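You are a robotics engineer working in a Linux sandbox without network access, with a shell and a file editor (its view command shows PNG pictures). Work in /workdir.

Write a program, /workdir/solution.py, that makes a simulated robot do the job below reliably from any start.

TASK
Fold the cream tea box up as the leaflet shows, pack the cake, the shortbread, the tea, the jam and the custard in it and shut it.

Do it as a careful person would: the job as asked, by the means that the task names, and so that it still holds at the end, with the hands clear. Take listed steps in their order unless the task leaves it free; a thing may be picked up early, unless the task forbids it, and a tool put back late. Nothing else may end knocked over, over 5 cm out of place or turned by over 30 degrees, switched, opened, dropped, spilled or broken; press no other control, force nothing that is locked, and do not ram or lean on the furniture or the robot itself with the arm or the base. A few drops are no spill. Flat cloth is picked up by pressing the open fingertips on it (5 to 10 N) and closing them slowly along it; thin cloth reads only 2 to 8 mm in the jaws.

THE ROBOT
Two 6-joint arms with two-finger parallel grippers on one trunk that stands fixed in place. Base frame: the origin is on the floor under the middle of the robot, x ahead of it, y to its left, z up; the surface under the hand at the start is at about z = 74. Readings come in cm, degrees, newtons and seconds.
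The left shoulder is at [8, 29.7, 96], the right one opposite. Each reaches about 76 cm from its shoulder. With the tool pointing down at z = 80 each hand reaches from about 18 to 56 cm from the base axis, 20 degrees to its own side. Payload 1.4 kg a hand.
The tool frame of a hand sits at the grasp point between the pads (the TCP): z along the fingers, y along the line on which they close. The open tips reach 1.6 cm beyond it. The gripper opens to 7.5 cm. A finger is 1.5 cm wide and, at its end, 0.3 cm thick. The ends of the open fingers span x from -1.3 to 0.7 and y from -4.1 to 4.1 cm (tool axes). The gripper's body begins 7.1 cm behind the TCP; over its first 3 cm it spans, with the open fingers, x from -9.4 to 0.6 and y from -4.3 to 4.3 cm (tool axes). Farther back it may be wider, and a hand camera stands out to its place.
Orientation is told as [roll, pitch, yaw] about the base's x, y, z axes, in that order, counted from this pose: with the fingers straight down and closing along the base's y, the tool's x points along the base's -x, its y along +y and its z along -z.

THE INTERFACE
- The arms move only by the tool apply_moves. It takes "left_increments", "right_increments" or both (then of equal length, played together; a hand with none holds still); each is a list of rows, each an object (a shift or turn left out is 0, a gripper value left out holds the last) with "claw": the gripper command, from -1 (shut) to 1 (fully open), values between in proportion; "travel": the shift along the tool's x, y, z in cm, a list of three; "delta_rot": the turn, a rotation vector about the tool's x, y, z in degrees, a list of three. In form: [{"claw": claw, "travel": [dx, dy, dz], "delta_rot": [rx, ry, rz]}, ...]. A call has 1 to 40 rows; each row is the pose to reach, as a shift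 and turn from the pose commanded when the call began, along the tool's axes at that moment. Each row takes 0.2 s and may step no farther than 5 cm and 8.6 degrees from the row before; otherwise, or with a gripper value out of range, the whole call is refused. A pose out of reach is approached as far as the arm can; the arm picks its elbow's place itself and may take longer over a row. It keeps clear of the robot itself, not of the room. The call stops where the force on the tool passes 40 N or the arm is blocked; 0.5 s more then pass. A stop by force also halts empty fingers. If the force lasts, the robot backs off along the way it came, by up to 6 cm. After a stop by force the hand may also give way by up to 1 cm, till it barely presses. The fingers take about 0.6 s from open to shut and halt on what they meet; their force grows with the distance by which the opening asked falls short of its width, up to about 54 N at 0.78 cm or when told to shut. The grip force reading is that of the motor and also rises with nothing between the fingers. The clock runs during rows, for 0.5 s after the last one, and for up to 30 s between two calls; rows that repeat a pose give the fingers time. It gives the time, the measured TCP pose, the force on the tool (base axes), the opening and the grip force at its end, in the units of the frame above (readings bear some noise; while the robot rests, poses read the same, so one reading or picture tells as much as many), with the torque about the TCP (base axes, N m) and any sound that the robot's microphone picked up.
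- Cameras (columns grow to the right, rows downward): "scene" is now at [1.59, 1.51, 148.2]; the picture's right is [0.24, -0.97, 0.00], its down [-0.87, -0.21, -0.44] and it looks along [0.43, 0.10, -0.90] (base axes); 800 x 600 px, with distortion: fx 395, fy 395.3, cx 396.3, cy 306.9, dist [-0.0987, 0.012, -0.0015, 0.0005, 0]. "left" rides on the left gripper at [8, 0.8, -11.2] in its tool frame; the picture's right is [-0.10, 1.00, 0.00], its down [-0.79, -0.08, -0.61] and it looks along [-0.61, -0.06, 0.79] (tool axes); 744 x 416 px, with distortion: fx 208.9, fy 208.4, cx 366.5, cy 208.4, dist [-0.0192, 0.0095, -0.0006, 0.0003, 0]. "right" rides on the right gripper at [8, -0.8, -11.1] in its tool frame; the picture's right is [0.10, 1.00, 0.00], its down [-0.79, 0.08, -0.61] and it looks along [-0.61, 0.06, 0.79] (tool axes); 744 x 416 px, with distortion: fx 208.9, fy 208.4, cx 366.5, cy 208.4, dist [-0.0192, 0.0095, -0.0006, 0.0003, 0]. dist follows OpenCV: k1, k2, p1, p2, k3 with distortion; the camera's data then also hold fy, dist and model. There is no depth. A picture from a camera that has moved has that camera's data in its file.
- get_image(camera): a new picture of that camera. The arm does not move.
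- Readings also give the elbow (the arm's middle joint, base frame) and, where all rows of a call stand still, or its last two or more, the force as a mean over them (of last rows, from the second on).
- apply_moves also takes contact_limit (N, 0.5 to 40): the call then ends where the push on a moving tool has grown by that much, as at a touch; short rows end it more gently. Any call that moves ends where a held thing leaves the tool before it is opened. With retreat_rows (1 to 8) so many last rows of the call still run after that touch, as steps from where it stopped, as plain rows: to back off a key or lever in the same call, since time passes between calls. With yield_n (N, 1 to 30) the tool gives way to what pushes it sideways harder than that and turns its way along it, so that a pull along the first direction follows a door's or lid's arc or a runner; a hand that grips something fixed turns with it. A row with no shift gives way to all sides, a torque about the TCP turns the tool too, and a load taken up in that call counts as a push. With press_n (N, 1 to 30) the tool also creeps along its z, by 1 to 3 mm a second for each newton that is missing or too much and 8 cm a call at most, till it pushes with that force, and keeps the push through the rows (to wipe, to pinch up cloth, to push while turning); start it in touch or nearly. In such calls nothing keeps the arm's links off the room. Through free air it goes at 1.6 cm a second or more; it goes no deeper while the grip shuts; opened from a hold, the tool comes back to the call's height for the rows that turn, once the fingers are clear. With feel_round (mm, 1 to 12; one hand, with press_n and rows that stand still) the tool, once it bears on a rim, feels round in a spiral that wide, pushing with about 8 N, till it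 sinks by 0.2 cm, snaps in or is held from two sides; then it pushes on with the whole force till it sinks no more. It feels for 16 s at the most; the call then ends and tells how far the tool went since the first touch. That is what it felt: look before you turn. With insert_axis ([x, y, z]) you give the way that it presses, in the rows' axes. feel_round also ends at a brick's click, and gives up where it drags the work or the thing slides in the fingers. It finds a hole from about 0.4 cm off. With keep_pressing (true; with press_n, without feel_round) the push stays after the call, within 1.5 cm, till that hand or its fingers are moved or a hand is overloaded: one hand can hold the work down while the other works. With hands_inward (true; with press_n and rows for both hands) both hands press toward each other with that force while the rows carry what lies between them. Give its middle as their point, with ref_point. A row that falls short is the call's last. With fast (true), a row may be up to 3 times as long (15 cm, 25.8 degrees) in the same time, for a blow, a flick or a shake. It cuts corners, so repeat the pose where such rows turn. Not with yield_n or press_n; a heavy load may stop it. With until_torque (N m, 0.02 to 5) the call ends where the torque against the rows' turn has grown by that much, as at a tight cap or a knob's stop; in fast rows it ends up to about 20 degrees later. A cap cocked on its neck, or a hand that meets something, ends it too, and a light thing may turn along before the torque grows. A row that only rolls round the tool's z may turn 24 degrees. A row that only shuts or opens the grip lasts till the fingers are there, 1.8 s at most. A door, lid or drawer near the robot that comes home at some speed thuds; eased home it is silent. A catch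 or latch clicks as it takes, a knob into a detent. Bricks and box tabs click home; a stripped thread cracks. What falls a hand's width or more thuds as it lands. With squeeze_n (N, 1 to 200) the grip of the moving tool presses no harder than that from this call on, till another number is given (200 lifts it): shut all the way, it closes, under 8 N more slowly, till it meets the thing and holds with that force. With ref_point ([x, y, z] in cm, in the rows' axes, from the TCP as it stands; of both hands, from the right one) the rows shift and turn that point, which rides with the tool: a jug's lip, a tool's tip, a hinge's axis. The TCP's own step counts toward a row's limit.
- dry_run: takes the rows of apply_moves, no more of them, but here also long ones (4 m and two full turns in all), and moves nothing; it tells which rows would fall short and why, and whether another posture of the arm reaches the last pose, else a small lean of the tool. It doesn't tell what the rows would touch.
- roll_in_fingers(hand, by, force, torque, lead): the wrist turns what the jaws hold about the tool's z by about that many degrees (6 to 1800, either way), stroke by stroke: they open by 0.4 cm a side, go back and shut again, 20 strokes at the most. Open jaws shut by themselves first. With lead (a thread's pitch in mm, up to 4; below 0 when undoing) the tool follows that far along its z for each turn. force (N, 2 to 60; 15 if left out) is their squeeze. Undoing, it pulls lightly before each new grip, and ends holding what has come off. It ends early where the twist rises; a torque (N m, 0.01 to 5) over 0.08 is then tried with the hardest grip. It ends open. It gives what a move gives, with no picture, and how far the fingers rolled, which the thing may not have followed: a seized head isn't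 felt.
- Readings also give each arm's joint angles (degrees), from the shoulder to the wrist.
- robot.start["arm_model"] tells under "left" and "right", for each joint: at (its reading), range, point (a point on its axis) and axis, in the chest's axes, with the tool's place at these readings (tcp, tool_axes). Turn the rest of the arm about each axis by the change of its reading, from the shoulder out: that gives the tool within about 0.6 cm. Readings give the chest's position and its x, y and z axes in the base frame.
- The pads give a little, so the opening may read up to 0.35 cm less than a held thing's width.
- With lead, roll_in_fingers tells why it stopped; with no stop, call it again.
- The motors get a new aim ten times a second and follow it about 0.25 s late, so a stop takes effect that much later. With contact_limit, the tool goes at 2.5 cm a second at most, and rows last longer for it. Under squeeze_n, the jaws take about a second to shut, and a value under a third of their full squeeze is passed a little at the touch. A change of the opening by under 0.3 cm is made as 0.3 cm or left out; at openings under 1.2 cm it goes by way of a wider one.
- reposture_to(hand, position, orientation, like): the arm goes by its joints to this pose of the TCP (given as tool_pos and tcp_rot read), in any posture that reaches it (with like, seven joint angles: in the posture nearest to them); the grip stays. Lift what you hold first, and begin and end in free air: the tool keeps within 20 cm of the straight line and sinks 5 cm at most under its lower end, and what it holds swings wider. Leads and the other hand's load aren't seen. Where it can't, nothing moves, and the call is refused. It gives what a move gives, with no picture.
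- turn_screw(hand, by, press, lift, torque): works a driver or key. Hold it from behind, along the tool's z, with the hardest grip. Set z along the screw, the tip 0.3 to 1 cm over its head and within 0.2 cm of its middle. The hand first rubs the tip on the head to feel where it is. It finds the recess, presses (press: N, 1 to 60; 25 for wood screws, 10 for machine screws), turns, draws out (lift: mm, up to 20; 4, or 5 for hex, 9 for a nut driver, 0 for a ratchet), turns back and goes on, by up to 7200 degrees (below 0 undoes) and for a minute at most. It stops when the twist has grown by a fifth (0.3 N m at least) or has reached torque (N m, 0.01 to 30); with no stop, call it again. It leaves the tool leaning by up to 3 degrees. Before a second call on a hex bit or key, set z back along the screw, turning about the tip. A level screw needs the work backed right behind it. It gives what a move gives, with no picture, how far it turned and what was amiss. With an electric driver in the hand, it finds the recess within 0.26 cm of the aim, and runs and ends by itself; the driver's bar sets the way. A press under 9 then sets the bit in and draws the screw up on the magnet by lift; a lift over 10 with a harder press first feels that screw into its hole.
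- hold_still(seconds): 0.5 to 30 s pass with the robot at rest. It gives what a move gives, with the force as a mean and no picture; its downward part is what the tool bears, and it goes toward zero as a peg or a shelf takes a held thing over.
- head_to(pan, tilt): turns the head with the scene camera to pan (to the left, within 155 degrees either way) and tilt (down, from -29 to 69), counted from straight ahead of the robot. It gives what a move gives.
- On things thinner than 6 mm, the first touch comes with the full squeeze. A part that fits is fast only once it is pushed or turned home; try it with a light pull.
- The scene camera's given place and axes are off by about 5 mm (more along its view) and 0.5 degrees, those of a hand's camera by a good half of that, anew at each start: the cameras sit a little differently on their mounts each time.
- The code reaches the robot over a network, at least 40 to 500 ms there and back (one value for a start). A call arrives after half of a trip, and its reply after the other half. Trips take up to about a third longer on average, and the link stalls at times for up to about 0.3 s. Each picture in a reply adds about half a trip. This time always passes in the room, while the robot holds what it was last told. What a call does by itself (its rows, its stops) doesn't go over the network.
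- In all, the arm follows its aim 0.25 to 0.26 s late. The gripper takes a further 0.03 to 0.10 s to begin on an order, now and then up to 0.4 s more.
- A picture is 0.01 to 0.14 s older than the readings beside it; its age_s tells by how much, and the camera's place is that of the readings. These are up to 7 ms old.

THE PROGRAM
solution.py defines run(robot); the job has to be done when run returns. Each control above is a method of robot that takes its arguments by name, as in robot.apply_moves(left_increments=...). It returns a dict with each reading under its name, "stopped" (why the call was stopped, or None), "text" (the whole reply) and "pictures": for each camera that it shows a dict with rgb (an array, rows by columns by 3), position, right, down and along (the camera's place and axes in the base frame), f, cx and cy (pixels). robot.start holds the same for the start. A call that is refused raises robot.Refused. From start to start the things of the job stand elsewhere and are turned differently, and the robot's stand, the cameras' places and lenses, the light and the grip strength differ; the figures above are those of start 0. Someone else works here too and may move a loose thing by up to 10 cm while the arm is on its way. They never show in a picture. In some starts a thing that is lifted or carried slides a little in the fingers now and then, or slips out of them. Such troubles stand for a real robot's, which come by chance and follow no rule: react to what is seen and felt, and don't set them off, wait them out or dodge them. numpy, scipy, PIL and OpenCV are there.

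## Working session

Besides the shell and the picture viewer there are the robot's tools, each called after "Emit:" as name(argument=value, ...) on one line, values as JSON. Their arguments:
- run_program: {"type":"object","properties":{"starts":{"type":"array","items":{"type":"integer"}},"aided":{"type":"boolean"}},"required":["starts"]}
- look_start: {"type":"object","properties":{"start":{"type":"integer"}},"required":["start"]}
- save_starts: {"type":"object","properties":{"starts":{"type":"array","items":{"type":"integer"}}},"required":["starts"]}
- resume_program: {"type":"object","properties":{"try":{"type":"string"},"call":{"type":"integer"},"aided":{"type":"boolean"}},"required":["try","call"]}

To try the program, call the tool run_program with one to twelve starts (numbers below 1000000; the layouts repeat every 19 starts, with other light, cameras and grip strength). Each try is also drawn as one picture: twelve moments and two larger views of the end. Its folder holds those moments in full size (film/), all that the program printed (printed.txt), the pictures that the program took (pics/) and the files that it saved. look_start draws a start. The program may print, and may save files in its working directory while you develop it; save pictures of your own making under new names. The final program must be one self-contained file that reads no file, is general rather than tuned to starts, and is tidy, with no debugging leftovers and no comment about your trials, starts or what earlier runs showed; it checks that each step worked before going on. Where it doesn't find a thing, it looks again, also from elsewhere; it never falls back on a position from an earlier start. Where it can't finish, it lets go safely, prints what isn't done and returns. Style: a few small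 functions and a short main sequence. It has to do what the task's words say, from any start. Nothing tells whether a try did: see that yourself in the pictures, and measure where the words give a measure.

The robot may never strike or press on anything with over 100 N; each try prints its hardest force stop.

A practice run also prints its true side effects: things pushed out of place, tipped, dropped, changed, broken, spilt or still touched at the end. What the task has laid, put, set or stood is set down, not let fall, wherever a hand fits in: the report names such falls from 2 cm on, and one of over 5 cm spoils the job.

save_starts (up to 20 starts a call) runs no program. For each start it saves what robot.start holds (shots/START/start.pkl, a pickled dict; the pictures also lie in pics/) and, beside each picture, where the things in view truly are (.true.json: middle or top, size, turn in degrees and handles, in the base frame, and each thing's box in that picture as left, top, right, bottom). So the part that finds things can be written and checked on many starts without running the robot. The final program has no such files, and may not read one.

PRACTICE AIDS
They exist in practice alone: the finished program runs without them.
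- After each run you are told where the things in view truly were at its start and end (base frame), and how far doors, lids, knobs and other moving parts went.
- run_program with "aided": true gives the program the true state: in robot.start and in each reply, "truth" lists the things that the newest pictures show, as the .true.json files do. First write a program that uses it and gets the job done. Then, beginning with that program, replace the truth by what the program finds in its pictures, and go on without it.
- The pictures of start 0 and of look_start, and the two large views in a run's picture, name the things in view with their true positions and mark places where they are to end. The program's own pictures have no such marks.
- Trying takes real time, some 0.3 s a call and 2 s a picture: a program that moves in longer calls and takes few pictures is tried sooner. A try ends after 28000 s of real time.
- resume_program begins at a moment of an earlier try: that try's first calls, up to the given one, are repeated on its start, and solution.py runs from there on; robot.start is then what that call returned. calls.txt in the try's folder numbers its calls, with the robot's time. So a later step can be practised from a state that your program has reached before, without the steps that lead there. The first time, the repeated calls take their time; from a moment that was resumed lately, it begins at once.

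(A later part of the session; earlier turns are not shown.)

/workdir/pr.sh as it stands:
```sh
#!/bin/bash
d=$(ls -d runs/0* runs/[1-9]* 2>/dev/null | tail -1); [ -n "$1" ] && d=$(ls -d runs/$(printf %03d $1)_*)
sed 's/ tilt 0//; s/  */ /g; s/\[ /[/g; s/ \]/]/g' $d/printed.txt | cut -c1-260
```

```bash
cd /workdir; cat src/c_move.py src/d_prep.py
```

```text
# ---------------------------------------------------------------- motion

OPEN, TIP, DOWN = 7.5, np.array([0, 0, 1.6]), -Z_AXIS


class Way(NamedTuple):
    """A waypoint: the tool's point `on` is to be at `point`, and to push with `force` there."""
    point: np.ndarray
    axes: np.ndarray
    opening: float = 0
    on: np.ndarray = TIP
    force: np.ndarray = np.zeros(3)

    def tcp(self):
        return self.point - self.axes @ self.on

    def shifted(self, shift):
        return self._replace(point=self.point + shift)

    def pressing(self, newtons):
        return self._replace(force=-newtons * Z_AXIS)


class Hand:
    """Turns waypoints into rows, allowing for the joints' errors, friction and softness."""
    STIFFNESS = np.array([8000, 8000, 8000, 1800, 1600, 1600])
    FRICTION = np.radians([0.28, 1.05, 0.75, 0.7, 0.65, 0.62])

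    def __init__(self, belief, side):
        self.belief, self.side, self.chain = belief, side, belief.chains[side]
        self.opening, self.sag, self.trim = OPEN, np.zeros(6), np.zeros(6)
        self.restart()

    def restart(self):
        """Goes on from the measured pose, which the robot now takes as the commanded one."""
        self.sent = self.reading('tool_pos'), tool_axes(self.reading('tcp_rot'))
        self.aim = self.command = self.belief.joints[self.side]
        self.drag, self.torque = np.zeros(6), np.zeros(6)

    def reading(self, name):
        return np.array(self.belief.readings[f'{self.side}_{name}'])

    def where(self, on=TIP):
        tcp, tool = self.belief.arm(self.side)[:2]
        return tcp + tool @ on

    def outward(self, point):
        return unit((point - self.chain.points[0]) * [1, 1, 0])

    def aimed(self):
        """The waypoint at which the hand is meant to be now."""
        tcp, tool = self.chain.forward(self.aim + self.belief.joint_error(self.side))[:2]
        return Way(tcp + tool @ TIP, tool, self.opening)

    def solve(self, way, near=None):
        """The joint readings for a waypoint, or None where it is out of reach."""
        error = self.belief.joint_error(self.side)
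        seed = self.chain.guess(way.tcp(), way.axes) if near is None else near + error
        q, miss = self.chain.inverse(way.tcp(), way.axes, seed, error)
        return q - error if miss < 0.3 else None

    def leaned(self, way):
        """A waypoint with the fingers leaning away from the shoulder by as much as the arm's reach demands."""
        out = self.outward(way.point)
        for lean in np.arange(0, 56, 2):
            leaning = way._replace(axes=spin(np.cross(DOWN, out), lean) @ way.axes)
            if self.solve(leaning.shifted(1.5 * out)) is not None:
                return leaning
        raise GiveUp(f'the {self.side} hand cannot reach {way.point.round()}')

    def step(self, q, torque, opening, pace):
        """Rows that take the arm to the joint readings q, loaded with a torque."""
        self.drag = np.clip(self.drag + (q - self.aim) / 0.003, -1, 1)
        command = q + self.sag + self.trim + self.drag * self.FRICTION + torque / self.STIFFNESS
        command = np.clip(command, self.chain.low, self.chain.high)
        for count in itertools.count(1):
            shares = np.linspace(0, 1, count + 1)
            poses = [self.chain.forward(self.command + k * (command - self.command))[:2] for k in shares]
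            if all(np.linalg.norm(b[0] - a[0]) < pace and np.trace(a[1].T @ b[1]) > 1 + 2 * np.cos(0.14)
                   for a, b in zip(poses, poses[1:])):
                break
        rows = [(*pose, self.opening + k * (opening - self.opening)) for pose, k in zip(poses[1:], shares[1:])]
        self.aim, self.command, self.torque, self.opening = q, command, torque, opening
        return rows

    def rows(self, ways, pace=2.5):
        """Rows along straight lines through waypoints, each of about `pace` cm at the most."""
        rows = []
        for way in map(self.leaned, ways):
            now, torque = self.aimed(), self.torque
            start, swing = now.tcp() + now.axes @ way.on, rotvec_of(now.axes.T @ way.axes)
            count = int(max(np.linalg.norm(way.point - start) / pace, np.linalg.norm(swing) / 0.1,
                            abs(way.opening - now.opening) / 1.5)) + 1
            for k in np.arange(1, count + 1) / count:
                between = way._replace(point=start + k * (way.point - start), axes=now.axes @ turn(swing * k))
                q = self.solve(between, self.aim)
                if q is None:
                    raise GiveUp(f'the {self.side} hand cannot reach {way.point.round()}')
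                joints, axes = self.chain.forward(q + self.belief.joint_error(self.side))[2:]
                load = (np.cross(between.point - joints, way.force) * axes).sum(1)
                rows += self.step(q, torque + k * (load - torque), now.opening + k * (way.opening - now.opening), 4.5)
        return rows

    def raised(self, way, height):
        """A waypoint lifted to a height over the table, and drawn in as far as the reach demands."""
        high = way.pressing(0).shifted(Z_AXIS * max(0, TABLE + height - way.point[2]))
        for pull in range(20):
            if self.solve(high.shifted((1.5 - pull) * self.outward(way.point))) is not None:
                return high.shifted(-pull * self.outward(way.point))
        raise GiveUp(f'the {self.side} hand cannot reach {way.point.round()}')

    def travel(self, way, height):
        """Rows that rise to a height, swing across and come down to a waypoint."""
        self.trim, way = np.zeros(6), self.leaned(way)
        rows = self.rows([self.raised(self.aimed(), height)], 3.5)
        return rows + self.step(self.solve(self.raised(way, height)), np.zeros(6), way.opening, 4.5) + self.rows([way])

    def correct(self):
        """Lets the next rows take out what the hand is off its aim. Returns by how many cm it is off."""
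        off, joints = np.linalg.norm(self.aimed().point - self.where()), self.belief.joints[self.side]
        error = self.aim - joints
        self.trim = np.clip(self.trim + error * np.where(error * self.drag > 0, 0.9, 0.4), -0.03, 0.03)
        self.aim = joints
        return off

    def increments(self, rows):
        pos, rot = self.sent
        return [{'claw': float(np.clip(2 * opening / OPEN - 1, -1, 1)), 'travel': (rot.T @ (p - pos)).tolist(),
                 'delta_rot': np.degrees(rotvec_of(rot.T @ r)).tolist()} for p, r, opening in rows]


class Rig:
    """The robot with both hands and all that is known of the scene."""

    def __init__(self, robot):
        self.robot, self.belief = robot, Belief(robot.start)
        self.left, self.right = Hand(self.belief, 'left'), Hand(self.belief, 'right')

    def play(self, plans, **options):
        """Plays each hand's rows together. False if the robot stopped early."""
        length = max(map(len, plans.values()))
        plans = {hand: rows + rows[-1:] * (length - len(rows)) for hand, rows in plans.items()}
        for first in range(0, length, 40):
            part = {hand: rows[first:first + 40] for hand, rows in plans.items()}
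            reply = self.robot.apply_moves(**{hand.side + '_increments': hand.increments(rows)
                                              for hand, rows in part.items()}, **options)
            self.belief.note(reply)
            for hand, rows in part.items():
                hand.sent = rows[-1][:2]
            if reply['stopped'] or 'out of reach' in reply['text']:
                self.left.restart()
                self.right.restart()
                return False
        return True

    def move(self, hand, ways, pace=2.5, rest=0, **options):
        rows = hand.rows(ways, pace)
        return self.play({hand: rows + rows[-1:] * rest}, **options)

    def go(self, hand, way, height=9):
        """Travels through free air, and learns there how far the joints sag."""
        self.play({hand: hand.travel(way, height)})
        hand.sag += 0.25 * np.clip(hand.aim - self.belief.joints[hand.side], -0.02, 0.02)

    def settle(self, hand, way, within=0.25):
        """Brings the hand to a waypoint nearby, correcting until it is there."""
        for _ in range(4):
            if np.linalg.norm(way.point - hand.where(way.on)) < within:
                break
            hand.correct()
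            self.move(hand, [way], 1)

    def trace(self, hand, ways, each=2, pace=1.5):
        """Follows waypoints closely, correcting after every few."""
        for first in range(0, len(ways), each):
            hand.correct()
            self.move(hand, ways[first:first + each], pace)

    def wait(self, seconds):
        for left in np.arange(seconds, 0.4, -30):
            self.belief.note(self.robot.hold_still(seconds=float(min(left, 30))))

    def picture(self, name):
        return self.belief.view(name, self.robot.get_image(camera=name)['pictures'][name])

    def spot(self, x, y, z=0):
        """A point given in the box's frame."""
        origin, axes = self.belief.box()
        return origin + axes @ [x, y, z]


# ---------------------------------------------------------------- getting ready

PARK = {'left': Way(np.array([25, 45, 98]), frame(DOWN, -X_AXIS), OPEN),
        'right': Way(np.array([22, -48, 98]), frame(DOWN, -X_AXIS), OPEN)}


def resync(rig, hand):
    """Gives a hand in free air a pose outright, so that the rows count from a pose that is known."""
    position, orientation = hand.reading('tool_pos') + Z_AXIS, hand.reading('tcp_rot')
    rig.belief.note(rig.robot.reposture_to(hand=hand.side, position=position.tolist(), orientation=orientation.tolist()))
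    hand.restart()
    hand.sent = position, tool_axes(orientation)


def park(rig, *hands):
    rig.play({hand: hand.travel(PARK[hand.side], 18) for hand in hands})


def leaning(hand, point, camera=None, opening=0):
    """A waypoint with the fingers as nearly upright as the arm's reach allows, and the camera toward a given side."""
    return hand.leaned(Way(point, frame(DOWN, -hand.outward(point) if camera is None else camera), opening))


def find_box(rig):
    """Parks the arms and finds the blank with the head camera."""
    for hand in (rig.left, rig.right):
        resync(rig, hand)
    park(rig, rig.left, rig.right)
    camera = rig.picture('scene')
    pose, match = find_blank(camera)
    rig.belief.x[Belief.POSE] = pose
    rig.belief.cov[Belief.POSE, Belief.POSE] = np.diag([1.2, 1.2, 0.04]) ** 2
    print('scene', match, rig.belief.fit([camera]))


def calibrate(rig, hand, views):
    """Learns an arm's errors from its camera's pictures of the flat blank."""
    for x, y, z, heading in views:
        point = rig.spot(x, y, z)
        rig.go(hand, leaning(hand, point, spin(Z_AXIS, heading) @ -hand.outward(point), OPEN), z)
        camera = rig.picture(hand.side)
        print('view', rig.belief.fit([camera]), np.degrees(rig.belief.joint_error(hand.side)), rig.belief.x[:3])
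```

```bash
cd /workdir; cat src/e_fold.py src/f_pack.py src/dev.py
```

```text
# ---------------------------------------------------------------- folding

def press(rig, hand, way, newtons=20, height=9):
    """Sets the fingertips on the card and leaves them pressing."""
    rig.go(hand, way.shifted(1.2 * Z_AXIS), height)
    rig.settle(hand, way.shifted(1.2 * Z_AXIS))
    rig.move(hand, [way] + [way.pressing(newtons * k) for k in (0.25, 0.5, 0.75, 1)], 1)


def release(rig, hand, height=8):
    rig.move(hand, [hand.aimed(), hand.raised(hand.aimed(), height)])


def hold(rig, hand, x, y, roll=0, opening=0, newtons=20):
    """Pins the card to the table."""
    axes = rig.belief.box()[1]
    way = leaning(hand, rig.spot(x, y, CARD), -axes[:, 0], opening)
    press(rig, hand, way._replace(axes=spin(axes[:, 0], roll) @ way.axes), newtons)


def drag(rig, hand, goal):
    """Slides the box to a place and turn (x, y, radians), with both open fingertips pressed on its floor."""
    belief = rig.belief
    start = belief.x[Belief.POSE].copy()
    grip = leaning(hand, rig.spot(0, -1, CARD), -belief.box()[1][:, 1], OPEN)
    press(rig, hand, grip, 16)
    point, tool = hand.where(), belief.arm(hand.side)[1]
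    aim, centre = start, np.r_[start[:2], TABLE]
    for _ in range(2):
        step = goal - belief.x[Belief.POSE]
        if np.abs(step * [1, 1, 20]).max() < 0.5:
            break
        force = 16 * DOWN + 7 * np.r_[step[:2], 0] / np.linalg.norm(step * [1, 1, 10])
        ways = []
        for pose in np.linspace(aim, aim + step, 5):
            swing = turn(Z_AXIS * (pose[2] - start[2]))
            ways.append(grip._replace(point=np.r_[pose[:2], TABLE] + swing @ (grip.point - centre),
                                      axes=swing @ grip.axes, force=force))
        rig.move(hand, ways, 1.2)
        turned = rotvec_of(belief.arm(hand.side)[1] @ tool.T)[2]
        belief.x[Belief.POSE] = *(hand.where() + turn(Z_AXIS * turned) @ (centre - point))[:2], start[2] + turned
        aim = aim + step
    rig.move(hand, [hand.aimed()._replace(point=hand.where()).pressing(10)])
    release(rig, hand, 9)
    belief.loosen(Belief.POSE, [0.5, 0.5, 0.03])


class Crease:
    """A level crease of a flat panel, with waypoints in the plane across it: `out` from the crease, and up."""

    def __init__(self, rig, name, along, camera):
        _, point, out, outline = BLANK.PANELS[name]
        axes = rig.belief.box()[1]
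        self.length = np.sort((np.array(outline) - point) @ out)[-1]
        if name == 'inner':
            self.length -= 0.3
        self.origin = rig.spot(*np.add(point, along), CARD / 2)
        self.out, self.camera = axes @ [*out, 0], axes @ camera
        self.outer = np.sign(frame(DOWN, self.camera)[:, 1] @ self.out)

    def way(self, place, gap, finger, roll=0, force=(0, 0)):
        """Puts a fingertip (1 the outer, -1 the inner) at a place, with the hand rolled inward."""
        axes = frame(self.out * np.sin(roll) + DOWN * np.cos(roll), self.camera)
        return Way(self.origin + place[0] * self.out + place[1] * Z_AXIS, axes, gap,
                   np.array([0, self.outer * finger * gap / 2, 1.6]), force[0] * self.out + force[1] * Z_AXIS)


def pry(rig, hand, crease, start=0, end=0.95, squeeze=12):
    """Bends a flat panel up: one finger presses behind the crease, the other catches the edge, and the hand rolls."""
    length = crease.length
    back, bite = min(2.2, 6.85 - length * np.cos(start)), min(0.9, length * np.sin(start) + 0.2)

    def stance(angle, opening=0):
        span = np.array([length * np.cos(angle) + back - 0.2, length * np.sin(angle)])
        gap, roll = np.sqrt(span @ span - bite ** 2), np.arctan2(span[1], span[0]) - np.arcsin(bite / np.hypot(*span))
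        return crease.way((0.2 - back, CARD / 2), max(gap, opening), -1, roll, (0, -20))._replace(opening=opening)

    astride = crease.way((OPEN / 4 - back, CARD / 2), OPEN, -0.5, -0.03, (0, -20))
    press(rig, hand, astride.pressing(0), height=7)
    shut = stance(start, 1)
    rig.move(hand, [shut._replace(opening=2 * abs(shut.on[1]) - 0.35)], 1, 2, squeeze_n=200)
    tips(rig, hand, 'shut')
    hand.opening = 0
    rig.move(hand, [stance(angle) for angle in np.linspace(start + 0.03, end, 10)], 1.5, squeeze_n=squeeze)
    tips(rig, hand, 'rolled', 1)
    hand.opening = float(hand.reading('opening'))
    rig.move(hand, [stance(end, OPEN), astride], 1.5, squeeze_n=200)
    release(rig, hand)


def crease_over(rig, hand, crease, start, end, seconds=0):
    """Pushes a raised panel over with the outer finger: first by its edge, then by its face."""
    length, radius = crease.length, crease.length - 1.4
    edge = length * np.array([np.cos(start), np.sin(start)])
    low = np.clip(edge[1] - 1.8, 0.2, radius)
    above = crease.way((edge[0] + 1.2, edge[1] + 1), OPEN, 1)
    rig.go(hand, above, 7)
    rig.settle(hand, above)
    rig.trace(hand, [crease.way((edge[0] + 1.2, low), OPEN, 1)])
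    tips(rig, hand, 'ready')
    ways = [crease.way((edge[0], low), OPEN, 1), crease.way((edge[0], low), OPEN, 1, force=(-4, 0))]
    for angle in np.arange(start + 0.15, 1.3, 0.15):
        ways.append(crease.way((length * np.cos(angle), min(low + length * np.sin(angle) - edge[1], radius)), 5, 1, force=(-4, 2)))
    rig.move(hand, ways, 0.7)
    tips(rig, hand, 'edge')

    def face(a, off=0.2, push=4):
        normal = np.array([np.sin(a), -np.cos(a)])
        return crease.way(radius * np.array([np.cos(a), np.sin(a)]) + off * normal, 3, 1, force=-push * normal)

    rig.trace(hand, [face(a, push=3) for a in np.radians([90, 100, 110])], 1)
    tips(rig, hand, 'face')
    rig.trace(hand, [face(a) for a in np.linspace(np.radians(122), end, 6)])
    tips(rig, hand, 'face')
    rig.wait(seconds)
    rig.move(hand, [face(a, 0.4, 0) for a in np.linspace(end, 1.6, 5)] + [crease.way((1.5, radius + 1), 3, 1), crease.way((1.5, 7), 3, 1)])
    tips(rig, hand, 'off')


def fold_ear(rig, hand, s, t, seconds=0):
    """Swings an ear in with the outer finger, then pinches it against its side. s and t are the signs of its X and Y."""
    box = rig.belief.box()[1]
    axes = frame(DOWN * np.cos(0.58) - t * box[:, 1] * np.sin(0.58), t * box[:, 1])
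    outer = np.sign(axes[:, 1] @ box[:, 0]) * s

    def way(inward, ahead, gap, finger, z=1.6, force=(0, 0)):
        """Puts a finger's leading edge so far inward of the ear's crease, and ahead of it along the unfolded ear."""
        return Way(rig.spot(s * (9.65 - inward), t * (7.82 + ahead), z), axes, gap,
                   np.array([-0.6, outer * finger * gap / 2, 1.6]), box @ [-s * force[0], t * force[1], 0])

    def arc(degrees, radius, gap, finger):
        a = np.radians(degrees)
        inward, ahead = radius * np.sin(a) - 0.15 * np.cos(a), radius * np.cos(a) + 0.5 * np.sin(a)
        return way(inward, ahead, gap or inward + np.interp(degrees, (120, 135), (3.3, 0.25)), finger, force=(np.cos(a), -np.sin(a)))

    above = way(-2.6, 4.7, 5, 1, 6.5)
    rig.go(hand, above, 8)
    rig.settle(hand, above)
    rig.trace(hand, [way(-2.6, 4.7, 5, 1)])
    tips(rig, hand, 'ready')
    for group in ((0, 15, 30), (45, 60, 75), (90, 100, 110)):
        rig.trace(hand, [arc(a, 4.7, 4, 1) for a in group], 3)
        tips(rig, hand, 'ear')
    rig.move(hand, [arc(75, 4.7, 4, 1), arc(50, 4.9, 4, 1), way(3, 6, 4, 1), way(1.8, 6, 5.1, -1)])
    tips(rig, hand, 'swap')
    for group in ((40, 70, 90), (105, 120), (135, 150, 165)):
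        rig.trace(hand, [arc(a, np.interp(a, (70, 135), (2.8, 4.2)), None, -1) for a in group], 3)
        tips(rig, hand, 'pinch')
    rig.wait(seconds)
    rig.move(hand, [arc(a, 4.2, None, -1).pressing(0) for a in (150, 130, 110, 90, 65)] + [way(3.8, 3.5, 7, -1, 7.5)])
    tips(rig, hand, 'off')


def scoop_front(rig, hand):
    """Scoops the front up with the outer finger and bends it over the ears."""
    crease = Crease(rig, 'front', (0, 0), -X_AXIS)
    above = crease.way((12.3, 2), OPEN, 1, -0.7)
    rig.go(hand, above, 8)
    rig.settle(hand, above)
    rig.trace(hand, [crease.way((12.3, 0.25), OPEN, 1, -0.7), crease.way((11.9, -0.4), OPEN, 1, -0.7)], 1)
    tips(rig, hand, 'ready')
    rig.move(hand, [crease.way((9.2, -0.4), OPEN, 1, -0.7)], 1)
    tips(rig, hand, 'under')
    rig.move(hand, [crease.way(9 * np.array([np.cos(a), np.sin(a)]), OPEN - 2 * a, 1, -0.7 + 0.2 * a)
                    for a in np.radians([10, 20, 30, 45, 60, 75, 85])], 1.5)
    tips(rig, hand, 'up')
    arc = [crease.way((0.8 - 4.2 * np.sin(a), 5.4 + 4 * np.cos(a)), 4.5, 1, -0.4) for a in np.radians([25, 45, 65, 85])]
    rig.trace(hand, arc)
    tips(rig, hand, 'over')
    rig.wait(3)
    rig.move(hand, arc[::-1] + [crease.way((4, 9), 4.5, 1, -0.4), crease.way((6, 12), 4.5, 1, -0.4)])
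    tips(rig, hand, 'off')


def roll_front(rig, hand):
    """Rolls the inner wall over the ears with the inner finger, and pinches it till its tabs click."""
    crease = Crease(rig, 'front', (0, 0), -X_AXIS)
    above = crease.way((7.5, 11.5), 6, -1)
    rig.go(hand, above, 12)
    rig.settle(hand, above)
    rig.trace(hand, [crease.way(place, 6, -1) for place in ((7, 7.6), (4, 7.6), (1.5, 8.3), (0, 8.6))])
    tips(rig, hand, 'behind')
    for a in np.radians([25, 45, 65, 90]):
        rig.trace(hand, [crease.way((0.5 - 3.8 * np.sin(a), 5.4 + 3.5 * np.cos(a)), 6, -1, 0, (0, -2 * np.sin(a)))])
        tips(rig, hand, 'over')
    for a in np.radians([15, 35, 55, 70]):
        place = np.array([-0.5 - 3.0 * np.cos(a), 5.4 - 3.2 * np.sin(a)])
        rig.trace(hand, [crease.way(place, np.interp(a, (0.6, 1.22), (2.2, 1.0)) - place[0], -1, 0, (0, -2))])
        tips(rig, hand, 'down')
    rig.move(hand, [crease.way((-0.35, 2.0), 0.5, 0)], 1, 3, squeeze_n=25)
    tips(rig, hand, 'pinch')
    rig.move(hand, [crease.way((-0.35, 2.0), 4, 0)], 1, 2)
    tips(rig, hand, 'let go')


# ---------------------------------------------------------------- packing and shutting

class Treat(NamedTuple):
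    size: tuple
    round: bool
    berth: tuple


TREATS = {'cake': Treat((7.0, 4.0, 2.4), False, (3.6, -3.3)), 'shortbread': Treat((6.6, 3.6, 2.0), False, (-4.3, -3.3)),
          'tea': Treat((5.0, 4.2, 1.8), False, (-5.6, 2.7)), 'jam': Treat((3.8, 3.8, 2.0), True, (-0.5, 2.7)),
          'custard': Treat((4.6, 4.6, 2.4), True, (4.3, 2.7))}
GRASP_HEIGHT = 0.5


def grasp_way(hand, treat, pose):
    """The waypoint at which the open fingers straddle a treat's narrow side."""
    point = np.r_[pose[:2], TABLE + GRASP_HEIGHT]
    camera = -hand.outward(point)
    if not treat.round:
        length = turn(Z_AXIS * pose[2])[:, 0]
        camera = length * np.sign(length @ camera)
    return leaning(hand, point, camera, OPEN)


def pick(rig, hand, treat, pose):
    way = grasp_way(hand, treat, pose)
    above = way.shifted(3.5 * Z_AXIS)
    rig.go(hand, above, 9)
    rig.settle(hand, above)
    rig.trace(hand, [way.shifted(1.5 * Z_AXIS), way], 1)
    hand.opening = 0
    rig.move(hand, [way._replace(opening=0)], rest=8, squeeze_n=3.5)
    tips(rig, hand, 'gripped')
    release(rig, hand, 8)


def put(rig, hand, treat, way):
    above = way.shifted(6.5 * Z_AXIS)
    rig.go(hand, above, 8)
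    rig.settle(hand, above)
    rig.trace(hand, [way.shifted(3 * Z_AXIS), way.shifted(Z_AXIS), way], 1)
    tips(rig, hand, 'down')
    hand.opening = float(hand.reading('opening'))
    way = way._replace(opening=hand.opening + 0.9)
    rig.move(hand, [way], rest=3)
    rig.move(hand, [way.shifted(3 * Z_AXIS), way.shifted(8 * Z_AXIS)], 1.5)


def lid_point(back, lid, reach, off=0):
    """In the back crease's plane: the point so far along the lid, and so far off its outer face."""
    back, slope = np.radians(back), np.radians(back + lid)
    return (5.31 * np.array([np.cos(back), np.sin(back)]) + reach * np.array([np.cos(slope), np.sin(slope)])
            + (off + CARD / 2) * np.array([np.sin(slope), -np.cos(slope)]))


def lift_lid(rig, hand):
    """Takes the flap and creases the back wall with it, so that the lid stays clear of the table."""
    crease = Crease(rig, 'back', (0, 0), -X_AXIS)
    lean = np.radians(rig.belief.angle('flap') - 90)

    def way(back, gap, depth=2.6):
        slope = min(np.radians(back) + lean, 0.62)
        return crease.way(lid_point(back, 0, 15.3, -CARD / 2) + depth * np.array([-np.sin(slope), np.cos(slope)]), gap, 0, slope)

    rig.go(hand, way(0, 4, 6), 8)
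    rig.settle(hand, way(0, 4, 6))
    rig.trace(hand, [way(0, 4)])
    rig.move(hand, [way(0, 0)], rest=4, squeeze_n=8)
    tips(rig, hand, 'flap')
    rig.move(hand, [way(back, 0) for back in range(8, 65, 8)])
    tips(rig, hand, 'lifted', 1)
    rig.move(hand, [way(back, 0) for back in (55, 45, 35, 25, 18)] + [way(18, 3), way(18, 3, 7)], squeeze_n=200)
    tips(rig, hand, 'let go', 1)


def back_up(rig, hand):
    """Stands the shut fingers in front of the box, so that it can't slide away."""
    crease = Crease(rig, 'front', (0, 0), -X_AXIS)
    rig.go(hand, crease.way((2.5, 3.5), 0, 0, -0.7), 9)
    rig.settle(hand, crease.way((0.6, 3.5), 0, 0, -0.7))


def shut_lid(rig, hand):
    crease = Crease(rig, 'back', (0, 0), -X_AXIS)

    def way(back, lid, off=0.3, newtons=0):
        roll = np.interp(back + lid, (40, 100, 170), (-0.9, -0.7, -0.3))
        return crease.way(lid_point(back, lid, 12, off), 0, 0, roll, (0, -newtons))

    behind = crease.way((23.5, 1.2), 0, 0, -0.9)
    rig.move(hand, [crease.way((22, 14), 0, 0, 0)])
    rig.go(hand, behind, 12)
    rig.move(hand, [crease.way((18.5, 1.2), 0, 0, -0.9)])
    tips(rig, hand, 'under', 1)
    for group in ([way(15, 0, 3), way(30, 3, 2.5), way(45, 5, 1.2)], [way(60, 8), way(75, 11), way(88, 15)]):
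        rig.move(hand, group)
        tips(rig, hand, 'up', 1)
    for group in ([way(89, 30), way(89, 45)], [way(89, 56)], [way(89, 64)], [way(89, 71)], [way(89, 77)], [way(90, 83)], [way(90, 90)], [way(90, 90, 0, 10)]):
        rig.trace(hand, group)
        tips(rig, hand, 'over', 1)
    release(rig, hand, 14)
    tips(rig, hand, 'off', 1)


def hold_front(rig, hand):
    """Takes the front wall between the fingers."""
    crease = Crease(rig, 'front', (-1, 0), -X_AXIS)
    rig.go(hand, crease.way((-0.35, 7), 3.4, 0), 8)
    rig.settle(hand, crease.way((-0.35, 7), 3.4, 0))
    rig.trace(hand, [crease.way((-0.35, 3.2), 3.4, 0)])
    rig.move(hand, [crease.way((-0.35, 3.2), 0, 0)], rest=4, squeeze_n=20)
    rig.move(hand, [crease.way((-0.35, 3.2), 0, 0).pressing(8)])


# ---- development helpers
import pickle, base64, zlib, time
np.set_printoptions(suppress=True, precision=1, linewidth=190)
TRUTH, SHOTS, CALLS, SHOW_BELIEF = {}, [], [0], False
class Spy:
    def __init__(s, robot, calls=0):
        s.r, s.start = robot, robot.start; CALLS[0] = calls; s.eat(robot.start)
    def eat(s, r):
        for t in r.get('truth', []) or []: TRUTH[t['name'].replace('cream tea box ', '')] = {**t, 'call': CALLS[0]}
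    def __getattr__(s, name):
        f = getattr(s.r, name)
        if not callable(f) or name == 'Refused': return f
        def g(**kw):
            r = f(**kw); CALLS[0] += 1; s.eat(r)
            if name not in ('get_image', 'dry_run'):
                ex = [l for l in r['text'].split('\n') if l and not l.startswith(('left_', 'right_', 'chest', 'head', 'clock', 'left joints allow', 'right joints allow', 'stops so far'))]
                if ex: print('   !!', CALLS[0], ex)
            return r
        return g
TN = {'front': 'front wall', 'top': 'wall top', 'inner': 'inner wall', 'back': 'back wall', 'flap': 'lid flap', 'left wing': 'left lid wing', 'right wing': 'right lid wing'}
def tang(name):
    t = TRUTH.get(TN.get(name, name)) or TRUTH.get(name); return None if t is None else t['now']
def tpose():
    b = TRUTH['cream tea box']; return np.array([*b['centre'][:2], np.radians(b['yaw'] % 360 - 180)])
LAST = {}
def state(rig, tag='', full=True):
    b = rig.belief
    if 'cream tea box' not in TRUTH:
        print(tag, '| call', CALLS[0], b.x[:3] * [1, 1, 57.3], {n: round(b.angle(n)) for n in BLANK.NAMES[1:] if abs(b.angle(n)) > 1}); return
    ab = lambda k: ''.join(w[0] for w in k.split()).upper() if ' ' in k else k
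    box = TRUTH['cream tea box']; out = []
    if full or np.abs((tpose() - LAST.get('pose', 0)) * [1, 1, 10]).max() > .15:
        out += [str(tpose() * [1, 1, 57.3]), 'err', str((b.x[:3] - tpose()) * [1, 1, 57.3])]; LAST['pose'] = tpose()
    if box['tilt'] or box['centre'][2] > 74.35: out += [f"TILT {box['tilt']} z {box['centre'][2]}"]
    for n in BLANK.NAMES[1:]:
        if tang(n) is None: continue
        if (full and (abs(tang(n)) > 1 or abs(b.angle(n)) > 1)) or abs(tang(n) - LAST.get(n, 0)) > 1.5:
            out += [f'{ab(n)}:{tang(n):.0f}' + ('' if (TRUTH.get(TN.get(n, n)) or TRUTH[n]).get('call') == CALLS[0] else '?') + (f'/{b.angle(n):.0f}' if SHOW_BELIEF else '')]; LAST[n] = tang(n)
    print(tag, '|', CALLS[0], *out)
def cheat(rig, *names):
    b = rig.belief; want = tpose() + rig.offset; b.x[:2] = want[:2]
    if abs(b.x[2] - want[2]) > .012: b.x[2] = want[2]
    for n in names or BLANK.NAMES[1:]:
        if tang(n) is not None: b.expect(n, tang(n), 1)
def peek(rig, *names):
    for n in names: rig.robot.get_image(camera=n)
def tips(rig, hand, tag='', look=0):
    if look: peek(rig, hand.side)
    o, B = rig.belief.box(); w = float(hand.reading('opening')); a = hand.aimed()
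    print(tag, hand.side[0], 'aim', (a.point - o) @ B, 'tips', *[(hand.where([0, k * w / 2, 1.6]) - o) @ B for k in ((1, -1) if w > .5 else (0,))], 'F', hand.reading('wrist_force') @ B, 'w', w, hand.reading('gripper_force'), end=' '); state(rig, '', False)
def frozen(rig):
    rig.belief.readings = {k: v for k, v in rig.belief.readings.items() if k not in ('pictures', 'text', 'truth')}
    robot, rig.robot = rig.robot, None
    def plain(o):
        if isinstance(o, (Rig, Hand, Belief, Chain)): return ('obj', type(o).__name__, id(o), {k: plain(v) for k, v in o.__dict__.items()})
        if isinstance(o, dict): return {k: plain(v) for k, v in o.items()}
        if isinstance(o, tuple) and hasattr(o, '_fields'): return ('nt', type(o).__name__, [plain(v) for v in o])
        return o
    d = pickle.dumps((plain(rig), CALLS[0], TRUTH)); rig.robot = robot; return d
def thaw(data):
    seen = {}
    def rich(o):
        if isinstance(o, tuple) and len(o) == 4 and isinstance(o[0], str) and o[0] == 'obj':
            if o[2] not in seen:
                seen[o[2]] = x = object.__new__(globals()[o[1]]); x.__dict__.update({k: rich(v) for k, v in o[3].items()})
            return seen[o[2]]
        if isinstance(o, tuple) and len(o) == 3 and isinstance(o[0], str) and o[0] == 'nt': return globals()[o[1]](*[rich(v) for v in o[2]])
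        if isinstance(o, dict): return {k: rich(v) for k, v in o.items()}
        return o
    p, calls, truth = pickle.loads(data); return rich(p), calls, truth
def mark(rig, name):
    open(f'mark_{name}.pkl', 'wb').write(frozen(rig)); state(rig, '=== MARK ' + name)
def begin(robot):
    if 'SAVED' not in globals(): return Rig(Spy(robot))
    rig, calls, truth = thaw(zlib.decompress(base64.b64decode(SAVED))); TRUTH.update(truth); rig.robot = Spy(robot, calls)
    if not hasattr(rig, 'offset'): rig.offset = (rig.belief.x[:3] - tpose()) * [1, 1, 0]; print('offset', rig.offset)
    return rig
_picture = Rig.picture
def picture(rig, name):
    pic = rig.robot.get_image(camera=name)['pictures'][name]
    ok, jpg = cv2.imencode('.png', pic['rgb'])
    open(f'shot_{CALLS[0]:04d}_{name}.pkl', 'wb').write(pickle.dumps((name, {**pic, 'rgb': jpg}, frozen(rig))))
    return rig.belief.view(name, pic)
Rig.picture = picture
def load_shot(f):
    name, pic, fr = pickle.load(open(f, 'rb')); pic['rgb'] = cv2.imdecode(pic['rgb'], 1); rig, calls, truth = thaw(fr)
    TRUTH.clear(); TRUTH.update(truth); CALLS[0] = calls; return rig, name, pic
_play = Rig.play
def play(rig, plans, **options):
    before = {h: (h.aim, h.command, h.drag, h.torque, h.sag + h.trim, rig.belief.joints[h.side]) for h in plans}
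    ok = _play(rig, plans, **options)
    with open('track.log', 'a') as f:
        for h in plans: print(CALLS[0], int(h.side == 'right'), int(ok), len(plans[h]), *np.concatenate(before[h]).round(5), *rig.belief.joints[h.side].round(5), *h.reading('wrist_force'), *h.reading('moment'), file=f)
    return ok
Rig.play = play
```

```bash
cd /workdir; for f in e1 e10 e8 e9 e11 e12 e13 e14; do echo "--- $f"; cat ex/$f.py; done; cat src/dbg.py; cat t6.py; cat ov.py; ./pr.sh 55
```

```text
--- e1
def run(robot):
    rig = begin(robot)
    find_box(rig); state(rig)
    calibrate(rig, rig.right, [(0, -6, 12, 0), (2, -14, 5, 70), (-3, -22, 5, -70), (6, -4, 4, 0), (-3, 4, 4, 70), (0, 0, 4, -60)])
    park(rig, rig.right); state(rig)
    calibrate(rig, rig.left, [(0, 12, 12, 0), (-4, 8, 5, 70), (5, 12, 5, -70), (-6, 0, 4, 0)])
    park(rig, rig.left)
    rig.belief.fit([rig.picture('scene')])
    mark(rig, 'cal')
--- e10
def run(robot):
    rig = begin(robot); L, R = rig.left, rig.right
    hold(rig, L, -2.5, 11, -20)
    for name, secs in (('left side', 30), ('right side', 120)):
        t = time.time()
        crease_over(rig, R, Crease(rig, name, (0, -4.5), -Y_AXIS), np.radians(max(15, tang(name))), np.radians(160), secs); cheat(rig)
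        print('real', time.time() - t)
    rig.move(R, [R.aimed().shifted(-8 * Y_AXIS + Z_AXIS)])
    mark(rig, 'sides')
    for k in range(4):
        rig.wait(30); rig.move(R, [R.aimed()]); state(rig, 'wait')
--- e8
def run(robot):
    rig = begin(robot); L, R = rig.left, rig.right
    fold_ear(rig, R, 1, -1, 3); cheat(rig)
    fold_ear(rig, R, -1, -1, 3); cheat(rig)
    release(rig, L, 9)
    rig.go(L, leaning(L, rig.spot(0, 16, 9), -X_AXIS), 9)
    hold(rig, R, -2.5, -4.5, 27)
    for s in (1, -1):
        fold_ear(rig, L, s, 1, 1); cheat(rig)
    mark(rig, 'ears')
    roll_front(rig, L)
    mark(rig, 'pinch')
--- e9
def T(rig): return f"{tang('front'):.1f} {tang('top'):.1f} {tang('inner'):.1f}"
def run(robot):
    rig = begin(robot); L, R = rig.left, rig.right
    cheat(rig)
    rig.go(L, leaning(L, rig.spot(0, 36, 14), -X_AXIS), 10)
    R.aim = rig.belief.joints['right']
    release(rig, R, 9)
    way = leaning(R, rig.spot(0, 7.6, 5.6), -rig.belief.box()[1][:, 1], 1.5)
    rig.go(R, way.shifted(1.2 * Z_AXIS), 9)
    rig.settle(R, way.shifted(1.2 * Z_AXIS)); tips(rig, R, 'above ' + T(rig))
    for push in (3, 8, 14, 20, 26, 32):
        rig.move(R, [way.pressing(push)], 1, 4); tips(rig, R, f'push {push} ' + T(rig))
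    rig.move(R, [way, way.shifted(2 * Z_AXIS)], 1, 4); tips(rig, R, 'off ' + T(rig))
    mark(rig, 'pressed')
--- e11
def run(robot):
    rig = begin(robot); L, R = rig.left, rig.right
    for name in ('left wing', 'right wing'):
        for k in range(3):
            a = tang(name) or 0
            if a > 24: break
            pry(rig, R, Crease(rig, name, (0, -24), -Y_AXIS), np.radians(a)); peek(rig, 'right'); cheat(rig); state(rig, name)
        release(rig, L, 3); hold(rig, L, -2.1, -9.3, -22, newtons=28); tips(rig, L, 'hold')
        crease_over(rig, R, Crease(rig, name, (0, -24.5), -Y_AXIS), np.radians(max(25, tang(name))), np.radians(150), 1); peek(rig, 'right'); cheat(rig); state(rig, name)
    mark(rig, 'wings')
--- e12
def run(robot):
    rig = begin(robot); L, R = rig.left, rig.right
    for h in (L, R):
        h.sag, h.trim = np.zeros(6), np.zeros(6); resync(rig, h)
    for name, along, cam in (('left side', (0, -2), -Y_AXIS), ('right side', (0, -2), -Y_AXIS), ('inner', (-2.3, 0), -X_AXIS),
                                 ('left wing', (0, -23), -Y_AXIS), ('right wing', (0, -23), -Y_AXIS), ('flap', (-2, 0), -X_AXIS)):
        for k in range(2):
            a = tang(name) + (tang('top') if name == 'inner' else 0)
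            pry(rig, R, Crease(rig, name, along, cam), np.radians(max(a, 0))); peek(rig, 'right'); cheat(rig); print('==', name, tang(name), tang('top'))
--- e13
def run(robot):
    rig = begin(robot); L, R = rig.left, rig.right
    release(rig, L, 9); park(rig, R); rig.belief.note(rig.robot.head_to(pan=14., tilt=64.))
    for name, treat in TREATS.items():
        t = TRUTH[name]; pose = np.r_[t['centre'][:2] + rig.offset[:2], np.radians(t['yaw'])]; print(name, t.get('size'), pose)
        pick(rig, L, treat, pose)
        put(rig, L, treat, leaning(L, rig.spot(*treat.berth, CARD + GRASP_HEIGHT), -rig.belief.box()[1][:, 0]))
    park(rig, L); peek(rig, 'scene')
    for name in TREATS: print(name, (np.array(TRUTH[name]['centre']) - [*tpose()[:2], TABLE]) @ rig.belief.box()[1], TRUTH[name]['yaw'], TRUTH[name].get('tilt'))
    mark(rig, 'packed')
--- e14
def run(robot):
    rig = begin(robot); L, R = rig.left, rig.right
    rig.move(L, [L.aimed(), L.aimed()._replace(opening=3.4)], rest=2)
    release(rig, L, 9); peek(rig, 'left'); cheat(rig); state(rig)
    back_up(rig, L); tips(rig, L, 'stop')
    mark(rig, 'backed')
    shut_lid(rig, R)
    rig.move(L, [L.aimed().shifted(3 * Y_AXIS)])
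    park(rig, R, L); peek(rig, 'scene'); state(rig); rig.wait(20); peek(rig, 'scene')
    mark(rig, 'shut')
import pickle,json,time
from PIL import Image
np.set_printoptions(suppress=True,precision=2,linewidth=170)
def overlay(b,cam,zoom=1,crop=None):
    b.seat(cam);e=Edges(cam,cam.free,b.placed());im=(cam.rgb*(0.75+.25*cam.free[...,None])).astype(np.uint8)
    im=cv2.resize(im,None,fx=zoom,fy=zoom,interpolation=cv2.INTER_CUBIC)
    if len(e.kind):
        f,t=e.search(np.full(len(e.kind),3.))
        for uv,k,ff,tt in zip(e.uv,e.kind,f,t):
            c=[(0,255,0),(0,120,255),(255,0,255)][k] if tt>.1 and abs(ff)<1.5 else (255,0,0)
            cv2.circle(im,tuple(np.round((uv+.5)*zoom-.5).astype(int)),1,c,-1)
    return im
"""t6.py EXP RUN MARK: run an experiment on the kinematic stand-in"""
from fake import *
from col import clearance,walls
import m,sys,glob,os
d=glob.glob(f'runs/{int(sys.argv[2]):03d}_*')[0];n=int(d.split('start')[-1])
s=pickle.load(open(f'shots/{n}/start.pkl','rb'));f=Fake(s);data=open(f'{d}/mark_{sys.argv[3]}.pkl','rb').read()
r=thaw(data)[0]
for h in(r.left,r.right): f.q[h.side]=r.belief.joints[h.side];f.cmd[h.side]=h.sent
m.SAVED=base64.b64encode(zlib.compress(data));Rig.picture=m._picture;Belief.fit=lambda s,c:1;m.state=lambda *a:0;m.FAKE=True
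worst=[(99,'')];RIG=[]
def hook(f):
    rig=RIG[0];q={h.side:f.q[h.side]-h.torque/h.STIFFNESS for h in(rig.left,rig.right)};worst[0]=min(worst[0],clearance(f.ch,q,f.w))
def tips(rig,hand=None,tag='',look=0):
    mg=np.degrees(np.minimum(hand.aim-hand.chain.low,hand.chain.high-hand.aim)) if isinstance(hand,Hand) else np.zeros(1)
    print(f'{tag:10s} clear',worst[0],'margin',round(mg.min()),'j',mg.argmin()+1,[walls(rig.belief,h.side,h.aim,h.opening) for h in(rig.left,rig.right)] if len(sys.argv)>4 else '');worst[0]=(99,'')
f.hook=hook;m.tips=tips;m.peek=lambda *a:0;m.mark=lambda rig,n:tips(rig,None,n);b=m.begin
def begin(robot): RIG.append(b(robot));return RIG[0]
m.begin=begin;m.tang=lambda n:15. if RIG[0].belief.angle(n)<1 and n in m.__dict__.get('PRIED',[]) else RIG[0].belief.angle(n)
exec(open(f'ex/{sys.argv[1]}.py').read(),m.__dict__)
t=time.time();m.run(f);print('robot s',f.t,'cpu',time.time()-t)
"""ov.py RUN cols zoom [calls...]: refit saved shots and draw overlays"""
from m import *
import sys,glob
d=glob.glob(f'runs/{int(sys.argv[1]):03d}_*')[0];cols=int(sys.argv[2]);z=float(sys.argv[3]);want=[int(a) for a in sys.argv[4:]]
tiles=[]
for f in sorted(glob.glob(d+'/shot_*.pkl')):
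    if want and int(f.split('_')[-2]) not in want: continue
    rig,name,pic=load_shot(f);cam=rig.belief.view(name,pic);q=rig.belief.fit([cam]);im=overlay(rig.belief,cam)
    if name=='scene': im=im[92:508,28:772].copy()
    cv2.putText(im,f.split('/')[-1][5:-4]+f' {q:.2f}',(5,20),0,.6,(255,255,0),2);tiles.append(cv2.resize(im,None,fx=z,fy=z,interpolation=cv2.INTER_AREA));state(rig,f[-18:])
while len(tiles)%cols: tiles.append(tiles[0]*0)
Image.fromarray(np.vstack([np.hstack(tiles[i:i+cols]) for i in range(0,len(tiles),cols)])).save('v/a.png')
 | 484 [38. -1.1 -1.] err [0.6 0.8 0.5] front:90 top:89 inner:90 flap:102 LS:89? LFE:90? LBE:93? LW:76 RS:89 RFE:90 RBE:94? RW:78
stop l aim [-0. 8.8 3.7] tips [0.1 8.6 3.7] F [1.2 0.3 0.6] w 0.0 23.2 | 488
=== MARK backed | 488 [38. -1.1 -1.] err [0.6 0.8 0.5] front:90 top:89 inner:90 flap:102 LS:89 LFE:90? LBE:93? LW:76 RS:89? RFE:90 RBE:94? RW:78
under r aim [0. -26.6 1.4] tips [-0. -26.7 1.2] F [3.6 -2.2 -2.2] w 0.0 39.3 | 492
up r aim [-0. -20.7 12.2] tips [0.5 -20.9 12.2] F [4.3 -2.6 -0.5] w 0.0 39.2 | 494 TILT 1 z 74.2 lid:6
up r aim [-0. -6.1 17.3] tips [0. -5.9 17.6] F [-5.2 -1.3 -0.4] w 0.0 39.6 | 496 [37.9 -0.8 -2.] err [0.7 0.5 1.5] lid:9
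over r aim [-0. -0.2 14.4] tips [0.5 -0.3 14.6] F [-6.3 -2.9 0.4] w 0.0 39.3 | 498 lid:38
over r aim [-0. 1.3 12.7] tips [0.4 0.4 14.4] F [-5.9 -8.4 6.4] w 0.0 38.9 | 500 [37.9 -0.5 -2.] err [0.7 0.2 1.5]
over r aim [-0. 2.2 11.3] tips [0.6 1.4 14.3] F [-3.5 -13.7 16.5] w 0.0 39.2 | 502 [38.2 0.4 -1.] err [0.4 -0.7 0.5]
over r aim [-0. 2.9 10.] tips [0.6 1.5 14.2] F [-3. -17.5 22.8] w 0.0 39.4 | 504
over r aim [-0. 3.3 8.8] tips [0.5 1.5 13.8] F [-2.4 -18.6 27.] w 0.0 39.5 | 506
over r aim [-0. 3.7 7.4] tips [0.5 1.5 13.7] F [-3. -19.7 31.7] w 0.0 39.8 | 508 top:87 inner:92 RW:77
 !! 509 ['stopped in row 7 (right hand): the force on the tool passed its limit at 42 N (the readings are from after the stop); the commanded pose is now the measured one']
over r aim [0.7 1.1 14.3] tips [0.7 1.1 14.3] F [0.3 -2. 1.8] w 0.0 0.0 | 510 [38.2 0.6 -1.] err [0.4 -0.9 0.5]
 !! 511 ['stopped in row 8 (right hand): the force on the tool passed its limit at 45 N (the readings are from after the stop); the commanded pose is now the measured one']
over r aim [0.6 1.3 14.2] tips [0.6 1.3 14.2] F [-0.2 -1. 4.7] w 0.0 0.2 | 512
off r aim [0.6 1.3 14.2] tips [0.6 1.3 14.1] F [2.1 -5.7 10.7] w 0.0 0.1 | 514
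 | 517 [38.5 3.7 -3.] err [0.1 -4. 2.5] front:90 top:87 inner:93 back:91? lid:19 flap:102 LS:89? LFE:90? LBE:93? LW:75? RS:89? RFE:90 RBE:94? RW:76
=== MARK shut | 519 [38.5 3.7 -3.] err [0.1 -4. 2.5] front:90 top:87 inner:93 back:91? lid:19 flap:102 LS:89? LFE:90? LBE:93? LW:75? RS:89? RFE:90 RBE:94? RW:76
```

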